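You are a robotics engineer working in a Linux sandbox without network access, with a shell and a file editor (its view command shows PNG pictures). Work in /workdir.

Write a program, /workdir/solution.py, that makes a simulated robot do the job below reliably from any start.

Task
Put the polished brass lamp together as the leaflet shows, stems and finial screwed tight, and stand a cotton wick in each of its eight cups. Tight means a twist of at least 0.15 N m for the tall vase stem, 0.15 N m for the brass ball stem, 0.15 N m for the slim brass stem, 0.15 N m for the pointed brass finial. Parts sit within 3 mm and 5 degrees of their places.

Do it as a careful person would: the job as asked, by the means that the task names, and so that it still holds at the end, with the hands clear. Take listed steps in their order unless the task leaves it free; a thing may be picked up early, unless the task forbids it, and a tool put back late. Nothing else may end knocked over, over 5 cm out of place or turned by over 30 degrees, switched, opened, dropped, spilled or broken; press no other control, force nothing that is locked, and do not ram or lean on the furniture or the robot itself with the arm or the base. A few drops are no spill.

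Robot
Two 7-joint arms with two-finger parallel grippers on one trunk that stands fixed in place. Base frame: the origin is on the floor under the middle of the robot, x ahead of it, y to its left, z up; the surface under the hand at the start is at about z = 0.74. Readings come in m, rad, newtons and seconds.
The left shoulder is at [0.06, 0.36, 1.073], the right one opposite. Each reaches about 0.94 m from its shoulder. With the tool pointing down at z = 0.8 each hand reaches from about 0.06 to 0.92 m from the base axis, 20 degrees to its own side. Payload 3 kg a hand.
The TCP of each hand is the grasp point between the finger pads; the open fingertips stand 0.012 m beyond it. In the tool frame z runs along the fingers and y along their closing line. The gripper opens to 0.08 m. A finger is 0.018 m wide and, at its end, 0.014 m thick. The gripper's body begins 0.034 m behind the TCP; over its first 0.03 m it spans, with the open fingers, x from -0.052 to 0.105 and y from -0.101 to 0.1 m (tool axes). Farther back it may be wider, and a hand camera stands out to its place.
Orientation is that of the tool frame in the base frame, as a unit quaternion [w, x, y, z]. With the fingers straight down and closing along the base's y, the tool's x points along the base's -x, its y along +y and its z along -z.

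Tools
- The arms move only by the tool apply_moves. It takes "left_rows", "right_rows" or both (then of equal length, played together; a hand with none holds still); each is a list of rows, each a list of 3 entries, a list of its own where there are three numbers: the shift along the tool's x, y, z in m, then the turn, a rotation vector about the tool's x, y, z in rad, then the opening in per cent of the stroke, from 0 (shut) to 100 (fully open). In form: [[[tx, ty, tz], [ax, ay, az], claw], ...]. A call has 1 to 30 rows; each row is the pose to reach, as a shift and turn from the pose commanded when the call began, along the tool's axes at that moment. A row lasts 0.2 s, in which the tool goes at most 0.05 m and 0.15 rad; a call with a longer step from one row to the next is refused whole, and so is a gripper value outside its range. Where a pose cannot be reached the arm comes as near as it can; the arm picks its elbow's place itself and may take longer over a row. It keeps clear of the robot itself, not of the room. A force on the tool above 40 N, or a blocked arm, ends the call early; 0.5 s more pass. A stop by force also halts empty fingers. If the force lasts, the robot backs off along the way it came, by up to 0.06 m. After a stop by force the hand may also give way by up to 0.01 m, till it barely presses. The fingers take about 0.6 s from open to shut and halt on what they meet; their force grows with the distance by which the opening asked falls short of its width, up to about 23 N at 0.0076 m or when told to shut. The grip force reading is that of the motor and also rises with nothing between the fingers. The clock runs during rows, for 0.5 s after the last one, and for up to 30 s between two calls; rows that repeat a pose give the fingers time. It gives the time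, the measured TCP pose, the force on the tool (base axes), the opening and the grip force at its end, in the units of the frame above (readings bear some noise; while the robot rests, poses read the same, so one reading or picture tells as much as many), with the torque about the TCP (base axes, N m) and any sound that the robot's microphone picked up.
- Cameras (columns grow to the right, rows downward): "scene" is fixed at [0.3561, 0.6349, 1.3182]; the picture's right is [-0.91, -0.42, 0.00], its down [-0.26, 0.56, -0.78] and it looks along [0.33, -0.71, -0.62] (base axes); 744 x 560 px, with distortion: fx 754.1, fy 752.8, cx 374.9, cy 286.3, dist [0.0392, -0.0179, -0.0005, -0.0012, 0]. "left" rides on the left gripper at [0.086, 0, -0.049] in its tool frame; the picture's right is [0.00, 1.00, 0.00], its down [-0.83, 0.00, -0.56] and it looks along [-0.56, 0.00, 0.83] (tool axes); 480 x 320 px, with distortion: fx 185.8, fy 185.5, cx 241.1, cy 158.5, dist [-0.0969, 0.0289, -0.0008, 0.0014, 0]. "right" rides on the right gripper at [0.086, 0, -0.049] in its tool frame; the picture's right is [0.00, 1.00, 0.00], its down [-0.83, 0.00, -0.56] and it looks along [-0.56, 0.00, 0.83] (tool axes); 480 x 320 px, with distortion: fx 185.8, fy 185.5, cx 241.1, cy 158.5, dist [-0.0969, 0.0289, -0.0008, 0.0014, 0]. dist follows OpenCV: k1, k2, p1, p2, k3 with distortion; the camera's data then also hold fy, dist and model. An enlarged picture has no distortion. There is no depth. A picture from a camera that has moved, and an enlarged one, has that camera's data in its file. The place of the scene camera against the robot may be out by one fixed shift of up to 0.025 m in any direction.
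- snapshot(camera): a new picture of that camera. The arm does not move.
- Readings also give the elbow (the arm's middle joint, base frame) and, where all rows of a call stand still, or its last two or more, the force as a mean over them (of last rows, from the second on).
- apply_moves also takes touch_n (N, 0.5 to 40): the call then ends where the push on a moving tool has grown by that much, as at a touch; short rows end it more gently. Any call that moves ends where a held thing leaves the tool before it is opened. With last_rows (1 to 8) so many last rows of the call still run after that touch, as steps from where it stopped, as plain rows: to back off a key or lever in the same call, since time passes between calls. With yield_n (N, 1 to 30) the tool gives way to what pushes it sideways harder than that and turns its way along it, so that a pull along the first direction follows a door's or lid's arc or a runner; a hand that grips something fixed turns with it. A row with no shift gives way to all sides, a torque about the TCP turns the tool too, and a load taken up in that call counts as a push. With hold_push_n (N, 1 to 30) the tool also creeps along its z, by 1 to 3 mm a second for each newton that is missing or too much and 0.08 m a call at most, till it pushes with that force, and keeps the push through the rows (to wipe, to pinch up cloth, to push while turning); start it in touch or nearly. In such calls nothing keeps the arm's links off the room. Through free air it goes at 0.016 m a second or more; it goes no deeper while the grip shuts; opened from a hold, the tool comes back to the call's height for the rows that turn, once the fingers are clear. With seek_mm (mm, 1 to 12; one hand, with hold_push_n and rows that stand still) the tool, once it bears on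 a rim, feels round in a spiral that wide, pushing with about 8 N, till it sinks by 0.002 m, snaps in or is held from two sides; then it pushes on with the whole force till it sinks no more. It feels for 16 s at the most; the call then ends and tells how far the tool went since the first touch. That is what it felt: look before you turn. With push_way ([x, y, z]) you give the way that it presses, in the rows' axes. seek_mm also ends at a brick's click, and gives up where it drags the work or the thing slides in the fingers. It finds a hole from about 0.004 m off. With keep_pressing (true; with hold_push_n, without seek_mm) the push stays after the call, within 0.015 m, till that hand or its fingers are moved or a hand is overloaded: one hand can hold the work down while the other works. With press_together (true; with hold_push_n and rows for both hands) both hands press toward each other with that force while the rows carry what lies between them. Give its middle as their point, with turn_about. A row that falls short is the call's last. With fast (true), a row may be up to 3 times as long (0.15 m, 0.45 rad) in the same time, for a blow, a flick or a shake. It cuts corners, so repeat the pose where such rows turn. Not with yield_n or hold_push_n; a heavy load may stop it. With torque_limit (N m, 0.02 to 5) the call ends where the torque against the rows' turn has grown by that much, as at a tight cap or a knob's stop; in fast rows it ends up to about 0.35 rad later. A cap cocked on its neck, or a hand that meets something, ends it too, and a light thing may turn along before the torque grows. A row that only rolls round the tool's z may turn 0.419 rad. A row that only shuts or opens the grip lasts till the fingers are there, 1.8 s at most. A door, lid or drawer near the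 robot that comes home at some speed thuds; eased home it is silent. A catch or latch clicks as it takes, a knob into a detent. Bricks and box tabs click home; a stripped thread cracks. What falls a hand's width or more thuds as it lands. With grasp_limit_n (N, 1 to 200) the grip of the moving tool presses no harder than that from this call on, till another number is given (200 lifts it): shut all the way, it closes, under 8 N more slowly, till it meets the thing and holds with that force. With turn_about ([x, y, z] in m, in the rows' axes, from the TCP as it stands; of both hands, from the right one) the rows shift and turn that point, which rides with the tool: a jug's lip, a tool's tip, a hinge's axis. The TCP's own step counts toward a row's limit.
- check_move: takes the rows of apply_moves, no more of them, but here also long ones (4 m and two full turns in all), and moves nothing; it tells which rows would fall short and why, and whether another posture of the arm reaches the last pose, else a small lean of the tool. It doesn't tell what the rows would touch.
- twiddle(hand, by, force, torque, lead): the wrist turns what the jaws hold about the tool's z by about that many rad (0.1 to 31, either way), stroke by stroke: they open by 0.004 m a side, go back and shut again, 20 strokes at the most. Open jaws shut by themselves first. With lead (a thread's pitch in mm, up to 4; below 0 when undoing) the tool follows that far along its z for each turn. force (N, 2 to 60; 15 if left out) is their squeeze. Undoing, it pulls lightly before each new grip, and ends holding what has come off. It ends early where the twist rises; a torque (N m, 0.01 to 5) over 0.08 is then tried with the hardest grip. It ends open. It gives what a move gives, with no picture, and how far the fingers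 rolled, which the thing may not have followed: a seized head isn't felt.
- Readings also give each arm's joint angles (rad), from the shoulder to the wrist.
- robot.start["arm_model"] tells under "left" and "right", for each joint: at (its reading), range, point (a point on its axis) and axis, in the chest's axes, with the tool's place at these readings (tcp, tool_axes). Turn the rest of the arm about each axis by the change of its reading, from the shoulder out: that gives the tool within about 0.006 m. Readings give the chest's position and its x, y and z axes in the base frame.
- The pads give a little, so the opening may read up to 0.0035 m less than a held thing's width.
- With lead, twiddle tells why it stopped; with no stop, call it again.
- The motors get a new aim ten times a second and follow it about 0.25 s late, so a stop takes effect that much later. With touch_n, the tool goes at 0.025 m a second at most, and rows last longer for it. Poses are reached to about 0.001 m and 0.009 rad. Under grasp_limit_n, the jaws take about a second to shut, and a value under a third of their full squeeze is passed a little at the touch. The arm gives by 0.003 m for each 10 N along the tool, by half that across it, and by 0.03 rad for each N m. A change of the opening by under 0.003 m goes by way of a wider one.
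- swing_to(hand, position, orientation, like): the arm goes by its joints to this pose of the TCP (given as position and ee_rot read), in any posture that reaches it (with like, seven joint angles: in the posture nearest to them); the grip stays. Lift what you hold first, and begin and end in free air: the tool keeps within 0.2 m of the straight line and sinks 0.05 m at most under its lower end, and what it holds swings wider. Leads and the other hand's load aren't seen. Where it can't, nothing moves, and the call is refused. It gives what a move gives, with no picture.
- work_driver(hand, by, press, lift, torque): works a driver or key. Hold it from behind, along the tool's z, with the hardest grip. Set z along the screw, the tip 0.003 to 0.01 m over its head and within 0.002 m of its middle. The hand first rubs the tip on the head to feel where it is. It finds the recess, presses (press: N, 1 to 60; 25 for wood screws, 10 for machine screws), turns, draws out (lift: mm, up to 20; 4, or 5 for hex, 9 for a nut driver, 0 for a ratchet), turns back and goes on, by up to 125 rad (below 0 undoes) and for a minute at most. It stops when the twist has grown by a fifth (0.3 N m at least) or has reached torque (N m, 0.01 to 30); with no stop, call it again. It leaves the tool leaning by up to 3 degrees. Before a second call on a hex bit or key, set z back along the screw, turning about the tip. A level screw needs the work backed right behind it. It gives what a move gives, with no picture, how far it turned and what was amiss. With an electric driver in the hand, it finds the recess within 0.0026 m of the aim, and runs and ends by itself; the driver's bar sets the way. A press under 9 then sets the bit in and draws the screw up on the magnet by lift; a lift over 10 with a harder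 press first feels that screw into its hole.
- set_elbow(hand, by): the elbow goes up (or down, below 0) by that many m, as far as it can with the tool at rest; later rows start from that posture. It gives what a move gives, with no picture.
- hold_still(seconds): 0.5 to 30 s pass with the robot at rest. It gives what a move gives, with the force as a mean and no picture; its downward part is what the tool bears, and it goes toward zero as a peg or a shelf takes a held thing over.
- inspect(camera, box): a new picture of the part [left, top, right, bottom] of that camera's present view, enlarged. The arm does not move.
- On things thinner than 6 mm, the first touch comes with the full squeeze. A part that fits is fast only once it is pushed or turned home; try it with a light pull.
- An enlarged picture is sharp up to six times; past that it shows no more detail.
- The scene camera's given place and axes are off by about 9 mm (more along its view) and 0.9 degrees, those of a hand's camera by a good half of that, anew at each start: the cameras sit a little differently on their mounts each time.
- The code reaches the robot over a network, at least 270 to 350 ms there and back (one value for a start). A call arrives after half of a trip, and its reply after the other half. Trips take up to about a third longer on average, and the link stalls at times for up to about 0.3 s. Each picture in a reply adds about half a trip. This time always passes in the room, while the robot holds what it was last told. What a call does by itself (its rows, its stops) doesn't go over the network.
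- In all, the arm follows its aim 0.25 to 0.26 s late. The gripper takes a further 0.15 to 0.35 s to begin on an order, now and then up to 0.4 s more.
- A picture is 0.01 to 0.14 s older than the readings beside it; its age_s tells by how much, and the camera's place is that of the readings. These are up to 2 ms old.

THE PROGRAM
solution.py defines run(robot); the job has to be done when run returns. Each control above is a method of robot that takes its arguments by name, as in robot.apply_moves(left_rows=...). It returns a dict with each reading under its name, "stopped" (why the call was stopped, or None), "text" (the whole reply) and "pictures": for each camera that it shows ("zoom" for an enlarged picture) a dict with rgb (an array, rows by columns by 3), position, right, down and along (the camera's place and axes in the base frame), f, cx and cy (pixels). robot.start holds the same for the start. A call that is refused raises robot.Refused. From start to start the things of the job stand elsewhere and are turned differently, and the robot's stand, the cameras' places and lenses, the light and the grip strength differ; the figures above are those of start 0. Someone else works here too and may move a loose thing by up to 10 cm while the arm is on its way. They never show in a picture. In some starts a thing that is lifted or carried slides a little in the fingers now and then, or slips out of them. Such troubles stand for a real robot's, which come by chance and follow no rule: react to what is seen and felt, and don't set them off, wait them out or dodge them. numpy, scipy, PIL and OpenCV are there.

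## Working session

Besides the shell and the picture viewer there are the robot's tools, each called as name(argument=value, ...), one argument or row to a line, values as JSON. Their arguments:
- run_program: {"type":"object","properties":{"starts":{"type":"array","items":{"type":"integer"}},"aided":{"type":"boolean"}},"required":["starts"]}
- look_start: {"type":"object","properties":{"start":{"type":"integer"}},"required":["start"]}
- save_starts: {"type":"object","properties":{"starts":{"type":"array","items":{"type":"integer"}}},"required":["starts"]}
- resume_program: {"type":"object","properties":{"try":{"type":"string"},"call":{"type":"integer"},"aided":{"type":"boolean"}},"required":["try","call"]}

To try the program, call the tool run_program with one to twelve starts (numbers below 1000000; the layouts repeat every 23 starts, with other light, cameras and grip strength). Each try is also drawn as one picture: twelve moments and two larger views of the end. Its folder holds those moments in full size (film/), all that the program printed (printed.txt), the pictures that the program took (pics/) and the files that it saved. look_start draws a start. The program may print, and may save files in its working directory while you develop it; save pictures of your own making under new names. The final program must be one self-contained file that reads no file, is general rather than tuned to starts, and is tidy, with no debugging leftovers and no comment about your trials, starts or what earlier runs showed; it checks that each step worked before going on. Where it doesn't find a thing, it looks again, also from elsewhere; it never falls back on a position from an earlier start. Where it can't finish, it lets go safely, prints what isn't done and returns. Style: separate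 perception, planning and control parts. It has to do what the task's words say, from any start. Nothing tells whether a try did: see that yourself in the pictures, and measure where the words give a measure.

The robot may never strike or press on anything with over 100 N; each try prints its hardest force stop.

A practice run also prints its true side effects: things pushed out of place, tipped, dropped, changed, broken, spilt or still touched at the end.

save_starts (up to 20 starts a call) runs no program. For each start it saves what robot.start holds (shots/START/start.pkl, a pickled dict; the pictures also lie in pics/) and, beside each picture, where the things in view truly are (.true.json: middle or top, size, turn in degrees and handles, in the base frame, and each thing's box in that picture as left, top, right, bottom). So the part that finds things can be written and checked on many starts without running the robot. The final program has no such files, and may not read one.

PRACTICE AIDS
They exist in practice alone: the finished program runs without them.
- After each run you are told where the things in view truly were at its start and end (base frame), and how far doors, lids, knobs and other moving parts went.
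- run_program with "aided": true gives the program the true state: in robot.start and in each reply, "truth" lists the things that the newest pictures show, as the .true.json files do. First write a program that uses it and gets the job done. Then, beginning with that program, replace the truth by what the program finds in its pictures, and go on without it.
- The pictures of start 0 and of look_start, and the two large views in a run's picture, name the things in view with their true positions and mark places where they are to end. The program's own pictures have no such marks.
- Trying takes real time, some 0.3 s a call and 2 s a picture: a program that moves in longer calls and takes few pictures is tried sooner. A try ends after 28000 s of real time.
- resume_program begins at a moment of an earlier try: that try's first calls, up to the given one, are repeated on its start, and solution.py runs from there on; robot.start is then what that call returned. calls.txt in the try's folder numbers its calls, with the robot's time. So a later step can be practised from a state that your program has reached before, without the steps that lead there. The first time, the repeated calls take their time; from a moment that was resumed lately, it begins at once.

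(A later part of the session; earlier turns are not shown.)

```bash
cd /workdir; cat src/r_work.py src/s_job.py
```

```text
SEATED = 0.18
TWISTS = (0.25, 0.21, 0.18, 0.16)


class HoleSearch:
    """A belief about where a stud truly is, which each miss with the bore narrows down."""

    def __init__(self, centre, capture):
        steps = np.arange(-3.4, 3.41, 0.2) * MM
        offsets = np.array([(x, y, 0) for x in steps for y in steps])
        spread = np.linalg.norm(offsets, axis=1)
        self.places, self.capture = centre + offsets, capture
        self.belief = np.exp(-0.5 * (spread / (0.7 * MM)) ** 2) + 0.03 * np.exp(-0.5 * (spread / (1.6 * MM)) ** 2)

    def catches(self, aims):
        return np.exp(-(apart(aims[..., None, :], self.places) / self.capture) ** 3)

    def best(self):
        return self.places[(self.catches(self.places) @ self.belief).argmax()]

    def missed(self, aim):
        self.belief *= 1 - 0.85 * self.catches(aim)


class Worker:
    """The skills of a hand with one part: taking it, standing it, putting it on the stud and screwing it."""

    def __init__(self, hand, bench):
        self.hand, self.bench = hand, bench
        self.hold_seen = True

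    def sight(self, thing, reach):
        """Look closely at a thing and correct its pose. Gives the picture."""
        view = self.hand.zoom_on([thing], reach + 5 * MM)
        pose, support = locate(thing, view, reach, self.bench.hiding(thing))
        note("sight", thing, pose, support)
        if support < 0.45:
            raise Lost(thing, "is not where it was")
        self.bench.place(thing, pose)
        return view

    def take(self, thing, grasp):
        """Pick up a thing, looking at it again on the way down."""
        hand, hold, planned = self.hand, grasp.hold, replace(thing)

        def over(height):
            if np.linalg.norm(thing.ends - planned.ends, axis=1).max() > 5 * MM:
                raise Shifted(f"the {thing.part.name} is off the place that was planned for")
            return grasp.pose.shifted(thing.middle - planned.middle + UP * height)

        def descend(height):
            if hand.feel(over(height), 6) and hand.pose.at[2] > over(height + 3 * MM).at[2]:
                raise Missed(thing, "could not be got at")

        hand.opening = hold.gap
        hand.enter(grasp.pose, UP * grasp.lift, self.bench.space())
        views = [self.sight(thing, 0.02)]
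        descend(0.036)
        views.append(self.sight(thing, 6 * MM))
        thing.pose = triangulate(thing, views, self.bench.hiding(thing))
        note("both", thing, thing.pose)
        descend(0.0)
        hand.grip(0, grasp_limit_n=8 if thing.part is WICK else 200)
        if not -4.5 * MM < hand.width - hold.width < 5 * MM:
            hand.grip(hold.gap)
            raise Missed(thing, "did not come between the fingers")
        hand.take_up(thing, hold, hold.after if hold.thin and not thing.fallen else self.measure_hold(thing))
        note("held", thing, hand.held)
        hand.move(hand.aim.shifted(UP * 0.008), pace=0.004)
        hand.withdraw(0.02)

    def measure_hold(self, thing):
        """The pose in the tool's frame of a thing that is gripped but still rests where it was."""
        view = self.hand.zoom_on([thing], 6 * MM)
        pose, support = fit(thing.model, [view], SLIDING, 2.5 * MM, self.bench.hiding(thing), thing.part.balance)
        note("gripped", thing, pose, support)
        return self.hand.tool_in(view).inverse() @ (pose if support > 0.35 else thing.pose)

    def check_hold(self):
        """See whether the part has slid in the fingers, and note how it sits now. Tells whether it has."""
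        hand, thing = self.hand, self.hand.load
        view = hand.zoom_on([thing], 0.012)
        pose, support, before = refit_held(thing, hand.tool_in(view), view, hand.hold.thin)
        shift = np.linalg.norm(Thing(thing.part, pose).ends - thing.ends, axis=1).max()
        note("hold", thing, pose, support, before, shift, hand.tool_in(view).inverse() @ pose)
        self.hold_seen = max(support, before) > 0.3
        slid = self.hold_seen and shift > 0.7 * MM and support > before + 0.1
        if slid:
            hand.take_up(thing, hand.hold, hand.tool_in(view).inverse() @ pose)
        return slid

    def carry_to(self, spot, aside=0.0):
        """Carry the part to over a spot. Gives the tool pose that sets it there."""
        hand, thing = self.hand, self.hand.load
        for _ in range(4):
            pose = footing(hand.arm, thing.part, spot, hand.held, hand.hold.gap)[1]
            if pose is None:
                raise NoWay(f"the {thing.part.name} can't be set down as it is held")
            hand.enter(pose, UP * spot.lift - aside * pose.axes[:, 0], self.bench.space([thing]), 0.025)
            if not self.check_hold():
                return pose
        raise Trouble(f"the {thing.part.name} keeps sliding in the fingers")

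    def carry_to_lamp(self, spot, top, aside=0.0):
        """Carry the part to over a spot on this part of the lamp. Gives its yaw there, and a picture of the lamp."""
        yaw = (self.carry_to(spot, aside) @ self.hand.held).yaw
        if not self.hold_seen:
            raise Trouble(f"the {self.hand.load.part.name} can't be made out in the fingers")
        before = top.pose.at
        view = self.sight(top, 8 * MM)
        if apart(top.pose.at, before) > 6 * MM:
            raise Shifted("the lamp has moved")
        return yaw, view

    def tool_for(self, base, yaw):
        return upright(*base, yaw) @ self.hand.held.inverse()

    def lower(self, height, force, step):
        """Lower the part's base to this height. Tells whether it met something on the way."""
        return self.hand.feel(self.hand.aim.shifted(UP * (height - self.hand.load.pose.at[2])), force, step)

    def let_go(self):
        hand = self.hand
        hand.load = None
        hand.grip(hand.hold.gap)

    def stand(self, spot):
        """Set the part down on the table. A wick is too light and soft to be felt landing."""
        hand, thing = self.hand, self.hand.load
        pose = self.carry_to(spot)
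        depth = -0.3 * MM if thing.part is WICK and self.hold_seen else 5 * MM
        hand.move(pose.shifted(UP * 0.045), pace=0.02)
        if not hand.feel(pose.shifted(UP * 0.007), 4):
            hand.feel(pose.shifted(-UP * depth), 3.5, 1.2 * MM)
        elif self.hold_seen:
            self.bench.taken.append(spot.pose.at)
            raise Trouble(f"something stands where the {thing.part.name} was to go")
        self.let_go()
        thing.pose = upright(*spot.pose.at, thing.pose.yaw)
        hand.withdraw()
        self.sight(thing, 0.012)

    def stud_place(self, view):
        """Where the tip of the lamp's stud is. A loose part round it may be off its middle."""
        lamp = self.bench.lamp
        if lamp.stem is not lamp.parts[-1]:
            pose, _ = fit(lamp.stem.model, [view], SLIDING[:2] * 0.06, MM, self.bench.hiding(lamp.stem))
            lamp.place(lamp.stem, pose)
        return lamp.tip

    def find_stud(self, tip, yaw):
        """Dab the part lightly on the stud's tip till its bore goes over it."""
        hand, thing = self.hand, self.hand.load
        search = HoleSearch(tip, 0.3 * self.bench.lamp.stem.part.solids[0].outline[-3, 0])
        hand.move(self.tool_for(tip + UP * 0.025, yaw), pace=0.015)
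        self.check_hold()
        for attempt in range(30):
            hand.move(self.tool_for(search.best() + UP * 3.5 * MM, yaw), pace=0.008)
            blocked = self.lower(tip[2] - 4 * MM, 2.5, 0.8 * MM)
            note("peck", blocked, thing.pose.at - tip)
            if not blocked or thing.pose.at[2] < tip[2] - 2.7 * MM:
                return
            search.missed(thing.pose.at)
            hand.move(hand.aim.shifted(UP * 4 * MM), pace=0.004)
            if attempt % 3 == 0:
                self.check_hold()
        raise Trouble(f"the {thing.part.name} does not go over the stud")

    def mount(self, spot):
        """Lower the part over the lamp's stud till it rests on the part below or on its thread, and leave it there."""
        hand, thing, lamp = self.hand, self.hand.load, self.bench.lamp
        yaw, view = self.carry_to_lamp(spot, lamp.parts[-1], 0.03 if thing.part.cups else 0.0)
        self.find_stud(self.stud_place(view), yaw)
        rest = lamp.seat + UP * TURNS * thing.part.lead * MM
        for force in (5, 8):
            self.lower(rest[2] - 2.5 * MM, force, 2 * MM)
            note("rest", thing.pose.at - lamp.tip, thing.pose.at[2] - rest[2])
            if thing.pose.at[2] < rest[2] + 2.5 * MM:
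                break
        else:
            raise Trouble(f"the {thing.part.name} sticks on the stud")
        self.let_go()
        thing.pose = upright(*rest, thing.pose.yaw)
        self.bench.forget(thing)
        lamp.parts.append(thing)
        hand.withdraw()
        self.sight(thing, 4 * MM)

    def turn_top(self, by, twist):
        """Set the hand squarely round the lamp's top part and turn it. Tells whether the twist rose as high as asked."""
        hand, lamp = self.hand, self.bench.lamp
        top = lamp.parts[-1]
        axes = hand_axes(hand.arm.yaw_and_lean(hand.aim)[0])
        hand.feel(Pose(top.pose.outward(UP * top.part.grip_height), axes), 6, 2.5 * MM)
        rolled, risen = hand.twiddle(by=by, torque=twist, lead=float(np.copysign(top.part.lead, by)))
        turns = np.clip(np.copysign(rolled, by) / (2 * np.pi), lamp.turns_left - TURNS, lamp.turns_left)
        top.pose = top.pose.shifted(-UP * turns * top.part.lead * MM)
        return risen

    def screw(self, grasp):
        """Run the lamp's top part down its thread and tighten it as far as the fingers can."""
        hand, lamp = self.hand, self.bench.lamp
        top = lamp.parts[-1]
        hand.opening = grasp.hold.gap
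        hand.enter(grasp.pose, UP * grasp.lift, self.bench.space())
        seated = any(self.turn_top(by, SEATED) for by in (14, 9, 9))
        if lamp.turns_left > 1:
            self.turn_top(2 * np.pi * (lamp.turns_left - TURNS) - 1, 1.0)
            hand.grip(grasp.hold.gap)
            raise Trouble(f"the {top.part.name} went askew on its thread")
        top.pose = top.pose.shifted(-UP * lamp.turns_left * top.part.lead * MM)
        if any(self.turn_top(1, twist) for twist in TWISTS if twist > SEATED or not seated) or seated:
            lamp.tight.add(top.part)
        note("screwed", top, seated, top.part in lamp.tight)
        hand.grip(grasp.hold.gap)
        hand.withdraw()
        self.sight(top, 4 * MM)

    def set_wick(self, spot, dish, cup):
        """Stand the wick in a cup."""
        hand, wick = self.hand, self.hand.load
        yaw, _ = self.carry_to_lamp(spot, dish)
        hand.move(self.tool_for(dish.floor_of(cup) + UP * 0.02, yaw), pace=0.015)
        self.check_hold()
        floor = cup_floor(dish, cup, hand.zoom(dish.floor_of(cup), 0.022), self.bench.hiding(dish))
        note("floor", floor - dish.floor_of(cup))
        correction = np.zeros(3)
        for _ in range(5):
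            hand.move(*(self.tool_for(floor + correction + UP * height, yaw) for height in (0.013, 0.008)), pace=0.008)
            error = (wick.pose.at - floor) * (1, 1, 0)
            if np.linalg.norm(error) < 0.8 * MM:
                break
            correction -= 0.5 * error
        self.lower(floor[2] + 0.8 * MM, 3, 1.5 * MM)
        note("cup", wick.pose.at - floor)
        if wick.pose.at[2] > floor[2] + 4 * MM:
            raise Trouble("the wick does not go into its cup")
        self.let_go()
        wick.pose = Pose(floor)
        self.bench.forget(wick)
        self.bench.lamp.wicks[dish, cup] = wick
        hand.withdraw()

    def wick_astray(self, dish, cup, tolerance):
        """Look at the wick in a cup. Tells whether it leans or is off the cup's middle."""
        wick = self.bench.lamp.wicks[dish, cup]
        view = self.sight(wick, 6 * MM)
        offset = apart(wick.pose.at, cup_floor(dish, cup, view, self.bench.hiding(dish)))
        lean = lean_of(wick, view, self.bench.hiding(wick))
        note("wick", offset, lean)
        return offset > tolerance or lean > 0.1


# --------------------------------------------------------------------------
# The job
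# --------------------------------------------------------------------------

class Job:
    """Chooses the next step from what is known of the table, and deals with steps that go wrong."""

    PATIENCE = 30

    def __init__(self, robot):
        self.robot = robot
        readings = dict(robot.start)
        self.hands = {side: Hand(robot, side, readings) for side in SIDES}
        self.bench = Bench(Clutter())
        self.scout = Scout(self.hands, self.bench)
        self.origin = self.destination = None
        self.vetted, self.lost, self.unchecked = set(), [], []
        self.tries = Counter()

    @property
    def foot(self):
        return self.bench.lamp.parts[0]

    @property
    def site(self):
        """Where the lamp is to be built."""
        return self.foot.pose.at if self.destination is None else self.destination

    @property
    def planned_lamp(self):
        return self.bench.lamp if self.destination is None else Lamp([Thing(FOOT, Pose(self.destination))])

    def worker(self, arm):
        return Worker(self.scout.call(arm), self.bench)

    def choose_site(self):
        """Choose where to build. Once a part is on the foot, the lamp stays where it is."""
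        self.origin, site = self.foot.pose.at, self.bench.choose_site()
        movable = len(self.bench.lamp.parts) == 1 and self.tries[self.foot] < 4
        self.destination = site if movable and apart(site, self.origin) > 5 * MM else None
        self.vetted.clear()

    def shift(self, thing, grasp, target):
        note("SHIFT", thing, grasp.arm.side, grasp.hold.pitch, grasp.hold.width, grasp.cost, target.pose.at)
        self.tries[thing] += 1
        worker = self.worker(grasp.arm)
        worker.take(thing, grasp)
        worker.stand(target)

    def settle_foot(self):
        """Carry the foot to the site, or else build where it stands."""
        bench, target = self.bench, self.bench.spot_for(self.foot, self.site)
        free = all(apart(thing.middle, self.site) > FOOT.radius + thing.part.radius + 4 * MM for thing in bench.loose)
        grasp = find_grasp(FOOT, bench.spot_of(self.foot), target) if free and self.tries[self.foot] < 4 else None
        if grasp:
            self.shift(self.foot, grasp, target)
        else:
            self.vetted.clear()
        self.origin, self.destination = self.foot.pose.at, None

    def relocate(self, thing, urgent):
        """Move a thing to a handy place, or first a neighbour that is in the way. Tells whether there was a way."""
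        bench, lamp = self.bench, self.planned_lamp

        def handy(place, moved=thing):
            return bench.handy(moved, lamp, place) and (moved is thing or apart(place, thing.middle) > 0.18)

        options = [(thing, handy, 0.0)]
        if not bench.ways_to_lift(thing)[1]:
            options += [(other, partial(handy, moved=other), 0.0) for other in bench.blockers(thing)]
        options += [(thing, handy, give) for give in (5 * MM, 0.01)]
        if urgent or thing.fallen:
            options += [(thing, lambda place: apart(place, thing.pose.at) > 0.05, give) for give in (0.0, 0.01, 0.016)]
        for moved, suits, give in options:
            plan = bench.plan_shift(moved, self.site, suits, give) if self.tries[moved] < 6 else None
            if plan:
                self.shift(moved, *plan)
                return True
        return False

    def vet(self, thing):
        """Move a thing now if it would be hard to take when its turn comes."""
        if self.bench.handy(thing, self.planned_lamp) or self.tries[thing] >= 3 or not self.relocate(thing, False):
            self.vetted.add(thing)

    def park(self, hand):
        """Stand what a hand holds on a free place."""
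        bench, thing = self.bench, hand.load
        worker = self.worker(hand.arm)
        worker.check_hold()
        for place in bench.parking_places(thing, self.site, [hand.arm]):
            spot = bench.spot_for(thing, place)
            if footing(hand.arm, thing.part, spot, hand.held, hand.hold.gap)[1]:
                self.vetted.discard(thing)
                return worker.stand(spot)
        raise Hopeless(f"there is no place to stand the {thing.part.name} on")

    def add_part(self, part):
        bench = self.bench
        thing = next((thing for thing in bench.loose if thing.part is part), None)
        if thing is None:
            raise Hopeless(f"the {part.name} was not found")
        target = bench.seat_for(thing)
        grasp = None if thing.fallen else find_grasp(part, bench.spot_of(thing), target)
        if grasp:
            note("PART", thing, grasp.arm.side, grasp.cost)
            worker = self.worker(grasp.arm)
            worker.take(thing, grasp)
            worker.mount(target)
        elif not self.relocate(thing, True):
            raise Hopeless(f"the {part.name} can't be got at")

    def tighten(self, top):
        """Screw the lamp's top part tight. The dish under it may turn along, so that has to be looked at afterwards."""
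        lamp = self.bench.lamp
        grasp = min(map(self.bench.screwing_grasp, ARMS.values()),
                    key=lambda grasp: grasp.cost + 3 * apart(self.hands[grasp.arm.side].aim.at, top.pose.at))
        self.tries[top.part] += 1
        self.unchecked = lamp.dishes + list(lamp.wicks) * (top.part is SLIM)
        if grasp.cost < np.inf:
            self.worker(grasp.arm).screw(grasp)

    def add_wick(self, dish, cup):
        """Fill a cup with the nearest wick that can be brought there. One that is astray in it is set right."""
        bench, floor = self.bench, dish.floor_of(cup)
        wicks = sorted((thing for thing in bench.loose if thing.part is WICK),
                       key=lambda wick: np.linalg.norm(wick.middle - floor))
        wicks = [wick for wick in wicks[:1] if np.linalg.norm(wick.middle - floor) < 0.035] or wicks
        for wick in wicks:
            target = bench.cup_for(wick, dish, cup)
            grasp = None if wick.fallen else find_grasp(WICK, bench.spot_of(wick), target)
            if grasp:
                note("WICK", wick, grasp.arm.side, grasp.hold.pitch, grasp.cost)
                worker = self.worker(grasp.arm)
                worker.take(wick, grasp)
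                self.tries[dish, cup] += 1
                worker.set_wick(target, dish, cup)
                if len(bench.lamp.wicks) == ALL_PARTS.count(WICK):
                    self.unchecked = bench.lamp.dishes + list(bench.lamp.wicks)
                if worker.wick_astray(dish, cup, 2 * MM):
                    self.redo(dish, cup)
                return
        if not any(self.relocate(wick, True) for wick in wicks):
            self.tries[dish, cup] = self.PATIENCE

    def redo(self, dish, cup):
        """Have a wick that is astray in its cup set anew, if a hand can get at it."""
        bench, wick = self.bench, self.bench.lamp.wicks[dish, cup]
        if self.tries[dish, cup] < 3 and find_grasp(WICK, bench.spot_of(wick), bench.cup_for(wick, dish, cup)):
            bench.forget(wick)
            bench.loose.append(wick)
            self.vetted.add(wick)

    def check(self, item):
        """Look at a dish of the lamp, or at the wick in one of its cups."""
        lamp = self.bench.lamp
        if item in lamp.parts and not self.scout.confirm(item):
            raise Lost(item, "can't be made out")
        if item in lamp.wicks:
            wick, seen = lamp.wicks[item], False
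            for hand in self.scout.visit(self.bench.vantages(wick, 3)):
                with suppress(Lost):
                    if not Worker(hand, self.bench).wick_astray(*item, 3 * MM):
                        return
                    seen = True
            if not seen:
                raise Lost(wick, "can't be made out in its cup")
            self.redo(*item)

    def step(self):
        """Take the next step. Tells whether there was one."""
        bench, lamp, top = self.bench, self.bench.lamp, self.bench.lamp.parts[-1]
        laden = [hand for hand in self.hands.values() if hand.load]
        unvetted = [thing for thing in bench.loose if thing not in self.vetted]
        cups = [cup for cup in lamp.empty_cups if self.tries[cup] < 6]
        if self.lost:
            self.scout.find_again(self.lost.pop())
        elif laden:
            self.park(laden[0])
        elif self.origin is None or apart(self.foot.pose.at, self.origin) > 0.02:
            self.choose_site()
        elif unvetted:
            self.vet(min(unvetted, key=lambda thing: apart(thing.pose.at, self.site)))
        elif self.destination is not None:
            self.settle_foot()
        elif top.part.lead and top.part not in lamp.tight and self.tries[top.part] < 3:
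            self.tighten(top)
        elif self.unchecked:
            self.check(self.unchecked.pop(0))
        elif cups:
            self.add_wick(*cups[0])
        elif len(lamp.parts) < len(BRASS_PARTS):
            self.add_part(BRASS_PARTS[len(lamp.parts)])
        else:
            return False
        return True

    def recover(self, trouble):
        """Back out of a step that went wrong."""
        note("TROUBLE", type(trouble).__name__, trouble)
        if isinstance(trouble, Lost):
            self.lost.append(trouble.thing)
        for hand in self.hands.values():
            if hand.task and type(trouble) not in (Shifted, Lost):
                self.bench.shunned.append((hand.arm, hand.task))
            try:
                hand.withdraw()
            except Lost as slip:
                self.lost.append(slip.thing)

    def build(self):
        for _ in range(self.PATIENCE):
            try:
                while self.step():
                    pass
                return
            except Hopeless:
                raise
            except (Trouble, self.robot.Refused) as trouble:
                self.recover(trouble)
        raise Hopeless("too many steps went wrong")

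    def stand_clear(self):
        """Put down what is still held, and take both hands away."""
        for hand in self.hands.values():
            with suppress(Trouble, self.robot.Refused):
                hand.withdraw()
                if hand.load:
                    self.park(hand)
            with suppress(Trouble, self.robot.Refused):
                hand.withdraw()
                self.scout.rest(hand)

    def undone(self):
        """List what is not done."""
        lamp = self.bench.lamp
        faults = [f"the {part.name} is not on the lamp" for part in BRASS_PARTS[max(len(lamp.parts), 1):]]
        faults += [f"the {thing.part.name} is not known to be tight" for thing in lamp.parts
                   if thing.part.lead and thing.part not in lamp.tight]
        empty = ALL_PARTS.count(WICK) - len(lamp.wicks)
        return faults + [f"{empty} of the cups have no wick"] * (empty > 0)


def run(robot):
    job = Job(robot)
    try:
        job.scout.survey()
        job.build()
    except (Trouble, robot.Refused) as trouble:
        print(f"Stopped: {trouble}.")
    job.stand_clear()
    faults = job.undone()
    print(f"Not done: {'; '.join(faults)}." if faults else "The lamp is together and has a wick in each cup.")
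```

```bash
cd /workdir; cat dev/build.sh dev/hook.py dev/ed.py dev/lib.py; cat dev/q8.py dev/t14.py dev/t15.py; ls runs | tail -12; ls tmp
```

```text
#!/bin/bash
# build.sh [extra dev files]: dev build with the recorder; build.sh final: the clean file
cd /workdir
if [ "$1" = final ]; then cat src/*.py > solution.py; else cat src/*.py "$@" dev/hook.py > solution.py; fi
python -m py_compile solution.py && wc -l solution.py

# ---- dev hook ----
import pickle as _pk, time as _tm, traceback as _tb, os as _os, io as _io, zlib as _zl
_LOG=open('log.txt','w'); _REC=open('rec.pkl','wb')
def log(*a):
    print(*a,file=_LOG); _LOG.flush()
def _fmt(a):
    if isinstance(a,Thing): return a.part.name.replace(' ','_')+str((a.pose.at*1000).round(1))
    if isinstance(a,Pose): return 'P'+str((a.at*1000).round(1))+str(np.degrees(Rotation.from_matrix(a.axes if a.axes[2,2]>0 else FINGERS_DOWN@a.axes).as_rotvec()).round(1))
    if isinstance(a,np.ndarray): return str((a*1000).round(2))
    if isinstance(a,float): return '%.4g'%a
    return str(a)
def note(*a): log('>',*map(_fmt,a))
np.set_printoptions(suppress=True)
def _pack(r):
    r=dict(r)
    if r.get('pictures'): r['pictures']={k:dict(p,rgb=cv2.imencode('.png',p['rgb'],[cv2.IMWRITE_PNG_COMPRESSION,1])[1]) for k,p in r['pictures'].items()}
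    return r
class _Rec:
    def __init__(s,robot):
        s._r=robot; s.start=robot.start; s.Refused=robot.Refused; s.n=0; s.truth=robot.start.get('truth'); s.tag=''
        _pk.dump(('start',{},_pack(robot.start),''),_REC)
    def __getattr__(s,name):
        def call(**kw):
            s.n+=1
            try: r=getattr(s._r,name)(**kw)
            except s.Refused as e:
                log(s.n,name,'REFUSED',e); _pk.dump((name,kw,str(e),s.tag),_REC); _REC.flush(); raise
            _pk.dump((name,kw,_pack(r),s.tag),_REC); _REC.flush()
            if r.get('truth'): s.truth=r['truth']
            side=kw.get('hand') or ('left' if 'left_rows' in kw else 'right')
            o={k:v for k,v in kw.items() if not k.endswith('rows')}
            if 'time' in r and name not in('snapshot','inspect'):
                g=lambda k:r[side+'_'+k]
                ex=[l for l in r['text'].split('\n') if not l.startswith(('time','left_','right_','chest','truth')) and 'joints allow' not in l]
                log(f"#{s.n} {r['time']:.0f}s {name[:5]} {side[0]} n{len(kw.get(side+'_rows',[]))}",g('position'),'F',g('ft_force'),'w',g('grip_width'),g('grip_force'),o or '',[e[:110] for e in ex] or '')
            else: log(f"#{s.n} {name}")
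            return r
        return call
class _Saver(_pk.Pickler):
    def persistent_id(s,o):
        if isinstance(o,type) and globals().get(o.__name__) is o and o.__module__==__name__: return ('class',o.__name__)
        if isinstance(o,Part): return ('part',o.name)
        if isinstance(o,Arm): return ('arm',o.side)
        if isinstance(o,_Rec): return ('robot',0)
        if isinstance(o,View): return ('none',0)
class _Loader(_pk.Unpickler):
    def persistent_load(s,p):
        k,n=p
        return {'class':lambda:globals()[n],'part':lambda:next(q for q in (*BRASS_PARTS,WICK) if q.name==n),'arm':lambda:ARMS[n],'robot':lambda:globals().get('ROBOT'),'none':lambda:None}[k]()
def _load(path): return _Loader(_io.BytesIO(_zl.decompress(open(path,'rb').read()))).load()
_step=Job.step; _SAVED=[-1]
def _saving_step(job):
    if ROBOT.n!=_SAVED[0]:
        _SAVED[0]=ROBOT.n; b=_io.BytesIO(); c=job.bench.clutter; f=c.field; c.field=None
        _Saver(b).dump(job); c.field=f; open(f'ck{ROBOT.n}.z','wb').write(_zl.compress(b.getvalue(),1))
        log('== checkpoint',ROBOT.n,'cpu %.0f'%_tm.process_time())
    return _step(job)
Job.step=_saving_step
def _restore(path):
    job=_load(path); c=job.bench.clutter; c.__init__(c.heights,c.open_table==0,c.boards); return job
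_run=run
def run(robot):
    global ROBOT
    ROBOT=_Rec(robot); t=_tm.process_time()
    log('can read workdir',_os.path.exists('/workdir/NOTES.md'),_os.getcwd())
    try:
        if globals().get('RESUME'):
            ROBOT.n=int(RESUME.split('/ck')[-1][:-2]); j=_restore(RESUME); globals().get('TWEAK',lambda j:0)(j); j.build(); j.stand_clear(); print(j.undone())
        else: _run(ROBOT)
    except Exception:
        log(_tb.format_exc()); print('CRASH',_tb.format_exc()[-200:])
    log('cpu',_tm.process_time()-t)
import os
os.chdir('/workdir')
def sub(path, old, new, count=1):
    s=open(path).read()
    assert old in s, (path, old)
    open(path,'w').write(s.replace(old,new,count))
def between(path, a, b, new):
    s=open(path).read(); i=s.index(a); j=s.index(b,i) if b else len(s)
    open(path,'w').write(s[:i]+new+s[j:])
import sys,pickle,glob,os
for f in sorted(glob.glob('/workdir/src/*.py')): exec(compile(open(f).read(),f,'exec'))
from PIL import Image,ImageDraw
np.set_printoptions(precision=4,suppress=True,linewidth=160)
BYNAME={'brass lamp foot':FOOT,'brass bell collar':COLLAR,'flat brass ring':RING,'five-cup oil dish':DISH5,'three-cup oil dish':DISH3,'cotton wick':WICK,'tall vase stem':VASE,'brass ball stem':BALL,'slim brass stem':SLIM,'pointed brass finial':FINIAL}
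def tpose(t): return upright(t['centre'][0],t['centre'][1],t['foot_top_z'][0],np.radians(t['yaw']))
def overlay(view,models,k=1,col=(0,255,255)):
    im=cv2.resize(view.rgb,None,fx=k,fy=k,interpolation=cv2.INTER_CUBIC) if k!=1 else view.rgb.copy()
    for m in models:
        p,n,l=m.edges(view,[o for o in models if o is not m]); px=(view.project(m.pose.outward(p))+.5)*k-.5
        for q,li in zip(px,l): cv2.circle(im,tuple(np.round(q*8).astype(int)),6,col if li else (255,0,255),-1,cv2.LINE_AA,3)
    return im
def sheet(ims,nc=3,name='sheet',labels=None):
    h=max(i.shape[0] for i in ims); w=max(i.shape[1] for i in ims)
    S=Image.new('RGB',(w*nc,h*((len(ims)+nc-1)//nc)))
    for k,i in enumerate(ims):
        if i.ndim==2: i=np.dstack([np.clip(i*255,0,255).astype(np.uint8)]*3)
        a=Image.fromarray(i)
        if labels: ImageDraw.Draw(a).text((3,3),str(labels[k]),fill=(0,255,0))
        S.paste(a,(k%nc*w,k//nc*h))
    S.save(f'/workdir/tmp/{name}.png')
def load9(s):
    S=pickle.load(open(f'/workdir/runs/009_start{s}/shots.pkl','rb'))
    cams={c:Camera() for c in SIDES}
    for x in S[1:]:
        st=x["st"];c=x["cam"];q=st[c+"_ee_rot"]
        x["view"]=View(x["pic"],cams[c],[Fingers(Pose(np.array(st[c+"_position"]),Rotation.from_quat(q[1:]+q[:1]).as_matrix()),0.08,0.006)])
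    for c in SIDES:
        px=np.concatenate([x['pic']['rgb'][:150,100:380].reshape(-1,3) for x in S[1:] if x['cam']==c and x['tag']=='survey']).astype(float)
        px=px[(px.sum(1)>90)&(px.sum(1)<400)]
        g=np.median(px/px.mean(1,keepdims=True),0); cams[c].grey=g.astype(np.float32)
    return S[0]['truth'],S[1:],cams
def records(run):
    d=(glob.glob(f"/workdir/runs/{run}") or sorted(glob.glob(f"/workdir/runs/{run}*")))[-1]; f=open(d+'/rec.pkl','rb'); out=[]
    while True:
        try: out.append(pickle.load(f))
        except (EOFError,pickle.UnpicklingError): return out
def unpack(r):
    if isinstance(r,dict) and r.get('pictures'): r=dict(r,pictures={k:dict(p,rgb=cv2.imdecode(p['rgb'],1)) for k,p in r['pictures'].items()})
    return r
def rviews(run,cams=None):
    cams=cams or {c:Camera() for c in SIDES}; rd={}; out=[]
    for n,(name,kw,r,tag) in enumerate(records(run)):
        if isinstance(r,str): continue
        rd.update({k:v for k,v in r.items() if k!='pictures'})
        if name in('snapshot','inspect') and kw['camera']!='scene':
            c=kw['camera']; q=rd[c+'_ee_rot']; tool=Pose(np.array(rd[c+'_position']),Rotation.from_quat(q[1:]+q[:1]).as_matrix())
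            v=View(list(unpack(r)['pictures'].values())[0],cams[c],[Fingers(tool,rd[c+'_grip_width']+.002)])
            v.tag,v.n,v.side,v.tool,v.truth=tag,n,c,tool,r.get('truth'); out.append(v)
    return out,cams
def cal9(s):
    T,S,cams=load9(s)
    th={t['name']:Thing(BYNAME[t['name']],tpose(t)) for t in T if 'wick' not in t['name']}
    sg=[(x['view'],th[x['tag'].split(' ',1)[1]]) for x in S if x['tag'].startswith(('zoom','cal')) and 'wick' not in x['tag']]
    return T,S,cams,th,calibrate(sg,.74)
def topview(P,tb=.74,k=2.):
    im=np.zeros((int(880/k),int(1400/k),3),np.uint8); P=P[np.argsort(P[:,2])]
    h=np.clip((P[:,2]-tb)/.32,0,1); c=cv2.applyColorMap((h*255).astype(np.uint8)[:,None],cv2.COLORMAP_TURBO)[:,0,::-1]
    r=np.clip(((1.12-P[:,0])*1000/k).astype(int),0,im.shape[0]-1); q=np.clip(((.7-P[:,1])*1000/k).astype(int),0,im.shape[1]-1)
    im[r,q]=c
    return im
class Replay:
    class Refused(Exception): pass
    def __init__(s,run):
        s.R=records(run); s.start=unpack(s.R[0][2]); s.n=0; s.truth=s.start.get('truth'); s.tag=''
    def __getattr__(s,name):
        if name.startswith('_'): raise AttributeError(name)
        def call(**kw):
            s.n+=1
            if s.n>=len(s.R): raise EOFError('replay ended')
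            n,k,r,_=s.R[s.n]
            if n!=name: raise EOFError(f'replay diverged at {s.n}: {n} vs {name}')
            if isinstance(r,str): raise s.Refused(r)
            return unpack(r)
        return call
def log(*a): pass
PN={p.name:p for p in BRASS_PARTS+(WICK,)}
def part_named(n): return PN[n]
import copyreg; copyreg.pickle(Part,lambda p:(part_named,(p.name,)))
def keepof(s): return pickle.load(open(f'/workdir/tmp/k{s}.pkl','rb'))
def note(*a): pass
import io,zlib
class Loader(pickle.Unpickler):
    def persistent_load(s,p):
        k,n=p
        return {'class':lambda:globals()[n],'part':lambda:PN[n],'arm':lambda:ARMS[n],'robot':lambda:globals().get('ROBOT'),'none':lambda:None}[k]()
def checkpoint(run,n=None):
    d=sorted(glob.glob(f"/workdir/runs/{run}"))[-1]; ns=sorted(int(f.split('/ck')[-1][:-2]) for f in glob.glob(d+'/ck*.z'))
    n=ns[0] if n is None else ns[n] if n<0 else n
    job=Loader(io.BytesIO(zlib.decompress(open(f'{d}/ck{n}.z','rb').read()))).load(); c=job.bench.clutter; c.__init__(c.heights,c.open_table==0,getattr(c,'boards',())); return job
def benchmap(b,k=3,site=None):
    h=b.clutter.heights; im=cv2.applyColorMap((np.clip(h/.3,0,1)*255).astype(np.uint8),cv2.COLORMAP_TURBO)[...,::-1].copy(); im[h==0]=40; im[(h==0)&(b.clutter.open_table==0)]=110
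    im=cv2.resize(im[::-1,::-1],None,fx=k,fy=k,interpolation=cv2.INTER_NEAREST); H,W=h.shape
    px=lambda p:(int((W-.5-(p[1]-AREA[0,1])/.005)*k),int((H-.5-(p[0]-AREA[0,0])/.005)*k))
    for t in b.loose+b.lamp.parts[:1]: cv2.circle(im,px(t.pose.at),int(t.part.radius/.005*k),(255,255,255) if t.part is WICK else (255,200,0),-1 if t.part is WICK else 1)
    for a in ARMS.values(): cv2.circle(im,px(a.shoulder),int(.79/.005*k),(0,120,0),1)
    if site is not None: cv2.circle(im,px(site),int(.068/.005*k),(255,0,255),1)
    return im[:,int(10*k):-int(10*k)]
import sys,re,glob,collections,numpy as np,pickle
from scipy.optimize import least_squares
seqs=[]
for run in sys.argv[1:]:
    part=None;cur=[];refit=False
    for l in open(glob.glob(f'runs/{run}')[0]+'/log.txt'):
        if l.startswith('> PART'): part=l.split()[2].split('[')[0]; cur=[]
        if l.startswith('> peck'): cur.append([float(x) for x in re.findall(r'-?\d+\.?\d*',l)])
        if cur and l.startswith(('> rest','> TROUBLE')): seqs.append((part,np.array(cur),l.startswith('> rest'))); cur=[]
pickle.dump(seqs,open('tmp/pecks.pkl','wb'))
for part,P,ok in seqs:
    if len(P)<7: continue
    B=P[:-1] if ok else P
    best=None
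    for cx in(-1.5,0,1.5):
      for cy in(-1.5,0,1.5):
        f=lambda v:np.r_[B[:,2]-(v[2]-v[4]*np.maximum(v[3]-np.hypot(B[:,0]-v[0],B[:,1]-v[1]),0)),(v[3]-2.5)*.1,(v[4]-.9)*.3]
        r=least_squares(f,[cx,cy,B[:,2].max(),2.5,.9],loss='soft_l1',f_scale=.2)
        if best is None or r.cost<best.cost: best=r
    v=best.x; rr=np.hypot(P[:,0]-v[0],P[:,1]-v[1])
    print(part,len(P),v.round(2),'rms %.2f'%np.sqrt((best.fun**2).mean()),'pass r %.2f'%rr[-1],'blocked r',np.sort(rr[:-1])[:3].round(2))
exec(open('/workdir/dev/lib.py').read())
import collections
H=pickle.load(open('tmp/holds.pkl','rb'))
def err(part,pose,t):
    c=pose.outward(UP*part.height/2); return np.r_[(c-t['centre'])*1000, np.degrees(pose.tilt)-t['tilt']]
S=collections.defaultdict(lambda:[[],[],[]])
for c in H:
    p=c['part']
    if p.cups or c.get('thin'): continue
    for i in c['checks'][:3]:
        if not i['true']: continue
        th=Thing(p,i['tool']@c['held']); pose,sup,bef=refit_held(th,i['tool'],i['view'])
        e0,e1=err(p,th.pose,i['true']),err(p,pose,i['true'])
        for e in(e0,e1): e[:3]=i['tool'].axes.T@e[:3]
        S[p.name][0].append(e0);S[p.name][1].append(e1);S[p.name][2].append((bef,sup))
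for k,(a,b,s) in S.items():
    a,b=np.array(a),np.array(b); print(k,len(a),'kept mean',a.mean(0).round(2),'sd',a.std(0).round(2),'| refit',b.mean(0).round(2),b.std(0).round(2),'max',abs(b).max(0).round(1),np.mean(s,0).round(2))
exec(open('/workdir/dev/lib.py').read())
job=checkpoint('016_start18',int(sys.argv[1])); b=job.bench
th=next(t for t in b.loose if t.part is SLIM); print(th.pose.at)
for bd in b.clutter.boards: print('board',bd.pose.at,bd.pose.axes[:,2],bd.width)
arm=ARMS['left']
for give in (0,.005,.01,.016):
    src,holds=b.ways_to_lift(th,give); print(give,[h.pitch for h in holds])
    for h in usual_holds(SLIM):
        c,p=stance(arm,src,h.before,h.gap)
        if c<np.inf:
            e=p.shifted(UP*src.lift); sp=b.space()
            print('  ',h.pitch,round(c,2),p.at,np.degrees(arm.yaw_and_lean(p)[0]).round(),'ease',arm.ease([p,e]),'room',sp.room(arm,[p,e],h.gap))
Image.fromarray(benchmap(b,4)).save('tmp/sheet.png')
015_start6
015_start8
015_start9
016_start0
016_start12
016_start14
016_start15
016_start17
016_start18
016_start19
016_start7
mock
P16.npy
P18.npy
P7.npy
a.png
b.png
b0.pkl
b1.pkl
b10.pkl
b11.pkl
b16.pkl
b18.pkl
b2.pkl
b3.pkl
b4.pkl
b5.pkl
b6.pkl
b7.pkl
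b8.pkl
b9.pkl
holds.pkl
k1.pkl
k16.pkl
k18.pkl
k2.pkl
k4.pkl
k7.pkl
mock
mockdrop
mockmove
o1.txt
o2.txt
oldb
pecks.pkl
ps.txt
s1.png
s2.png
sc0.png
sc1.png
sc2.png
sc3.png
sc4.png
sheet.png
src_v1
z16.png
z8.png
```

View /workdir/start0/pics/000_scene.png

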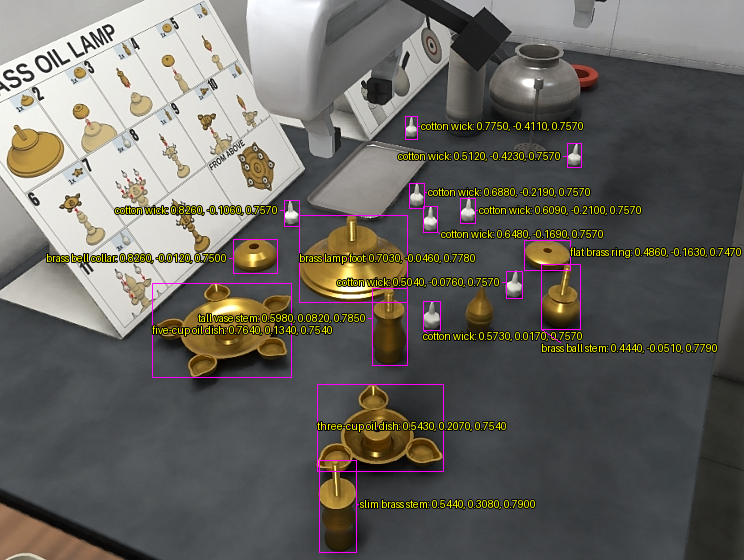

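```bash
cd /workdir; cp -r src tmp/src_v2; python - <<'E'
import pickle,numpy as np,collections
S=pickle.load(open('tmp/pecks.pkl','rb'))
d=collections.defaultdict(list)
for p,P,ok in S: d[p].append((len(P),ok))
for k,v in d.items(): print(k,[n if ok else -n for n,ok in v])
E
python dev/q8.py 016_start0 016_start7 016_start12 016_start14 016_start15 016_start17 016_start18 016_start19 | head -30; grep -E "twidd|screwed" runs/016_start19/log.txt | cut -c1-260 | tail -22
```

```text
bell_collar [1, 1, 1, 1, 1, 2, 1]
tall_vase_stem [1, 2, 1, 1, 1, 4, 1]
flat_ring [1, 1, 1, 2, 1, 2, -30, 1]
ball_stem [2, 7, 2, 1, 1, 2, 3]
five-cup_dish [2, 1, 2, 1, 1, 1, 1]
slim_stem [1, 1, 1, 1, 1]
three-cup_dish [1, 3, 2, 1, 1]
finial [16, 18, 22, 3, 2, 1, 4, 14, 1, 3, 1, 5, 9, 4, 4, 3, 1, 1, 1, 28, 1, 1, 1, 2, 8, 1, 10, 12, 1, 2, 1, 2, 1, 10, 1, 8, 1, 3, 1, 3, 5, 1, 1, 1, 3, 1, 10, 14, 1, 22, 1, 2, 1, 3, 8, 1, 1, 1, 1, 2, 2, 9, 7, 11, 1, 1, 11, 1, 1, 1, 1, 2, 2, 1]
finial 16 [-1.5  -1.35  0.92  2.66  1.  ] rms 0.14 pass r 0.91 blocked r [1.13 1.13 1.6 ]
finial 18 [-2.03 -0.82  1.16  2.87  0.93] rms 0.57 pass r 0.85 blocked r [1.16 1.2  1.58]
finial 22 [-0.65 -2.21  1.01  2.6   1.15] rms 0.18 pass r 1.04 blocked r [0.99 1.43 1.49]
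finial 14 [-1.18  1.22 -0.3   2.04 -0.8 ] rms 0.74 pass r 3.31 blocked r [0.42 0.51 1.26]
finial 9 [ 2.05 -0.72  1.14  2.69  0.97] rms 0.10 pass r 0.89 blocked r [1.39 1.79 2.03]
finial 28 [ 0.12 -0.48  0.67  2.99  0.99] rms 0.23 pass r 0.62 blocked r [0.39 0.46 0.63]
finial 8 [ 0.1  -1.96 -0.45  2.83  1.06] rms 0.10 pass r 0.66 blocked r [1.05 1.78 2.11]
finial 10 [ 1.86 -2.27 -0.22  3.73  1.28] rms 0.11 pass r 1.71 blocked r [2.02 2.39 2.62]
finial 12 [ 1.96 -1.6   0.88  2.99  1.05] rms 0.14 pass r 0.99 blocked r [1.71 1.8  2.01]
ball_stem 7 [ 1.09 -1.36  0.21  3.13  1.23] rms 0.06 pass r 2.05 blocked r [1.22 1.37 1.4 ]
finial 10 [-0.44  0.55  0.79  1.98  1.18] rms 0.05 pass r 0.76 blocked r [0.22 0.65 0.74]
finial 8 [0.63 0.96 0.32 1.65 1.27] rms 0.05 pass r 0.84 blocked r [0.54 0.74 1.24]
finial 10 [ 0.13 -0.5   1.27  2.5   0.91] rms 0.23 pass r 0.76 blocked r [0.42 0.71 0.74]
finial 14 [0.7  0.57 0.97 1.53 2.54] rms 0.15 pass r 0.25 blocked r [0.35 0.41 0.95]
finial 22 [ 0.86 -0.56  0.86  2.26  1.25] rms 0.31 pass r 0.34 blocked r [0.09 0.47 0.54]
finial 8 [-0.39 -0.83 -0.86  1.4   1.11] rms 0.15 pass r 0.49 blocked r [0.45 0.8  1.17]
flat_ring 30 [ 1.14  0.23 -0.71  2.64  0.9 ] rms 0.11 pass r 3.63 blocked r [0.86 0.9  1.05]
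finial 9 [ 0.3  -1.15  0.7   2.5   1.04] rms 0.15 pass r 0.07 blocked r [0.73 0.91 0.93]
finial 7 [ 1.57 -2.47  0.55  3.25  1.58] rms 0.11 pass r 1.32 blocked r [2.21 2.73 2.8 ]
finial 11 [-0.59 -1.16  0.98  1.86  1.35] rms 0.11 pass r 0.63 blocked r [0.94 1.01 1.1 ]
finial 11 [1.   0.59 1.1  2.29 1.18] rms 0.23 pass r 0.20 blocked r [0.34 0.57 0.99]
#387 1018s twidd r n0 [0.6359, 0.0059, 0.9326] F [-0.5, -0.2, -0.7] w 0.048 0.0 {'hand': 'right', 'by': 14, 'torque': 0.18, 'lead': 1.5} ['fingers rolled: 13.998', 'strokes: 6']
#389 1060s twidd r n0 [0.6361, 0.0056, 0.9325] F [0.6, -1.0, -0.5] w 0.0481 0.1 {'hand': 'right', 'by': 9, 'torque': 0.18, 'lead': 1.5} ['fingers rolled: 5.725', 'strokes: 4', 'stopped: the twist at the wrist rose to the torque asked for']
#391 1070s twidd r n0 [0.6352, 0.0062, 0.9313] F [0.5, 0.5, 0.0] w 0.0485 0.0 {'hand': 'right', 'by': 1, 'torque': 0.25, 'lead': 1.5} ['fingers rolled: 0.995', 'strokes: 1']
#393 1097s twidd r n0 [0.6358, 0.0054, 0.931] F [0.3, -1.2, -0.6] w 0.049 0.0 {'hand': 'right', 'by': 1, 'torque': 0.21, 'lead': 1.5} ['fingers rolled: 0.995', 'strokes: 3']
> screwed ball_stem[634.8   4.8 884. ] True True
#580 1563s twidd l n0 [0.6357, 0.0053, 1.0207] F [0.3, 0.8, -0.3] w 0.0456 0.1 {'hand': 'left', 'by': 14, 'torque': 0.18, 'lead': 1.25} ['fingers rolled: 13.998', 'strokes: 6']
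#582 1594s twidd l n0 [0.6358, 0.0055, 1.021] F [0.0, -0.3, -0.1] w 0.0461 0.1 {'hand': 'left', 'by': 9, 'torque': 0.18, 'lead': 1.25} ['fingers rolled: 4.59', 'strokes: 4', 'stopped: the twist at the wrist rose to the torque asked for']
#584 1604s twidd l n0 [0.6347, 0.0075, 1.0203] F [0.1, 0.0, 0.3] w 0.0452 0.0 {'hand': 'left', 'by': 1, 'torque': 0.25, 'lead': 1.25} ['fingers rolled: 0.995', 'strokes: 1']
#586 1627s twidd l n0 [0.6357, 0.0054, 1.0192] F [-0.3, -0.4, -0.2] w 0.0455 0.0 {'hand': 'left', 'by': 1, 'torque': 0.21, 'lead': 1.25} ['fingers rolled: 0.035', 'strokes: 2', 'stopped: the twist at the wrist rose to the torque asked for']
> screwed slim_stem[634.4   5.6 952. ] True True
#1141 2929s twidd l n0 [0.6356, 0.0051, 1.0764] F [-0.2, -0.4, 0.1] w 0.0465 0.0 {'hand': 'left', 'by': 14, 'torque': 0.18, 'lead': 1.0} ['fingers rolled: 13.998', 'strokes: 6']
#1143 2963s twidd l n0 [0.6355, 0.0055, 1.0741] F [-1.2, -0.4, -0.1] w 0.0477 0.2 {'hand': 'left', 'by': 9, 'torque': 0.18, 'lead': 1.0} ['fingers rolled: 9.006', 'strokes: 4']
#1145 3007s twidd l n0 [0.6355, 0.0054, 1.0728] F [-0.3, 0.8, -0.7] w 0.0472 0.1 {'hand': 'left', 'by': 9, 'torque': 0.18, 'lead': 1.0} ['fingers rolled: 9.006', 'strokes: 4']
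#1147 3024s twidd l n0 [0.6315, 0.0052, 1.0741] F [-0.2, -0.6, 0.3] w 0.0466 0.1 {'hand': 'left', 'by': 1, 'torque': 0.25, 'lead': 1.0} ['fingers rolled: 0.995', 'strokes: 2']
#1149 3041s twidd l n0 [0.6309, 0.0045, 1.0739] F [-0.4, -0.1, -0.1] w 0.0472 0.0 {'hand': 'left', 'by': 1, 'torque': 0.21, 'lead': 1.0} ['fingers rolled: 0.995', 'strokes: 2']
#1151 3058s twidd l n0 [0.6351, 0.0054, 1.0743] F [0.4, 0.5, -0.3] w 0.0464 0.0 {'hand': 'left', 'by': 1, 'torque': 0.18, 'lead': 1.0} ['fingers rolled: 0.995', 'strokes: 2']
#1153 3074s twidd l n0 [0.6354, 0.0056, 1.0733] F [0.0, 0.4, -0.7] w 0.0475 0.0 {'hand': 'left', 'by': 1, 'torque': 0.16, 'lead': 1.0} ['fingers rolled: 0.995', 'strokes: 2']
> screwed finial[ 631.2    5.1 1042. ] False False
#1159 3114s twidd l n0 [0.6353, 0.0056, 1.0736] F [0.2, -0.1, 0.1] w 0.047 0.1 {'hand': 'left', 'by': 14, 'torque': 0.18, 'lead': 1.0} ['fingers rolled: 2.356', 'strokes: 3', 'stopped: the twist at the wrist rose to the torque asked for']
#1161 3124s twidd l n0 [0.6352, 0.0053, 1.0745] F [0.4, 0.8, -0.1] w 0.0462 0.0 {'hand': 'left', 'by': 1, 'torque': 0.25, 'lead': 1.0} ['fingers rolled: 0.995', 'strokes: 1']
#1163 3140s twidd l n0 [0.6343, 0.0052, 1.0734] F [-0.3, 0.6, -0.1] w 0.0472 0.1 {'hand': 'left', 'by': 1, 'torque': 0.21, 'lead': 1.0} ['fingers rolled: 0.401', 'strokes: 2', 'stopped: the twist at the wrist rose to the torque asked for']
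> screwed finial[ 633.7    6.1 1042. ] True True
```

```bash
cd /workdir; for s in 0 7 12 14 15 17 18 19; do echo "-- $s"; grep -B3 -E "slipped out" runs/016_start$s/log.txt | cut -c1-150 | grep -v "^--"; done | head -60
```

```text
-- 0
-- 7
> held finial[460.8 129.2 739.8] P[-0.1 -0.1 31.7][-0.1  0.1 20.3]
#899 2270s apply l n7 [0.461, 0.1291, 0.78] F [-0.2, -0.4, -1.3] w 0.0298 42.1  
#900 2272s apply l n10 [0.4622, 0.1284, 0.8713] F [-0.7, -0.5, 0.9] w 0.0001 32.5  ['stopped in row 8 (left hand): the held thing left the tool; the c
> TROUBLE Lost the finial has slipped out of the fingers
> held finial[660.3 210.6 740. ] P[ 0.5 -0.1 30.7][-0.2  0.   9.9]
#1358 3234s apply l n7 [0.6589, 0.2099, 0.7781] F [0.1, 0.3, -1.6] w 0.0297 41.4  
#1359 3236s apply l n10 [0.6593, 0.2097, 0.8775] F [-0.3, 0.2, -0.1] w 0.0 30.7  ['stopped in row 8 (left hand): the held thing left the tool; the com
> TROUBLE Lost the finial has slipped out of the fingers
-- 12
#545 1434s apply l n7 [0.6199, 0.2701, 0.8161] F [0.3, -0.6, -2.2] w 0.0287 44.0  
#546 1437s apply l n10 [0.6191, 0.2697, 0.9181] F [0.1, 0.2, -2.9] w 0.0287 43.6  
#547 1442s apply l n21 [0.6488, 0.0012, 1.071] F [-0.4, 0.1, -2.7] w 0.0043 44.1  ['stopped in row 21 (left hand): the held thing left the tool; the c
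> TROUBLE Lost the slim stem has slipped out of the fingers
-- 14
> held five-cup_dish[780.5 159.3 740. ] P[-0.4 -0.8 34.3][-0.2  0.2 10.8]
#381 1030s apply l n7 [0.7801, 0.1597, 0.7791] F [-0.1, 0.4, -4.6] w 0.0245 20.1  
#382 1032s apply l n10 [0.7805, 0.1609, 0.883] F [-0.4, 1.0, -0.1] w 0.0 15.8  ['stopped in row 9 (left hand): the held thing left the tool; the comma
> TROUBLE Lost the five-cup dish has slipped out of the fingers
#726 1859s apply r n7 [0.5004, -0.1494, 0.7808] F [-0.3, 0.0, -2.2] w 0.0297 20.2  
#727 1862s apply r n10 [0.5005, -0.1485, 0.8844] F [-0.5, -0.6, -1.6] w 0.0297 20.0  
#728 1864s apply r n22 [0.5518, -0.1132, 0.9913] F [0.0, 1.2, 0.9] w 0.0002 14.1  ['heard: thud, thud', 'stopped in row 8 (right hand): the held thing
> TROUBLE Lost the finial has slipped out of the fingers
-- 15
-- 17
-- 18
#355 1017s apply l n7 [0.7047, 0.2618, 0.7814] F [0.2, -0.6, -3.9] w 0.0246 34.3  
#356 1020s apply l n10 [0.7045, 0.261, 0.8842] F [0.3, -0.5, -3.9] w 0.0246 35.1  
#357 1022s apply l n22 [0.6537, 0.2466, 0.9481] F [0.0, -0.6, 1.2] w 0.0002 27.2  ['heard: thud', 'stopped in row 6 (left hand): the held thing left t
> TROUBLE Lost the five-cup dish has slipped out of the fingers
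-- 19
```

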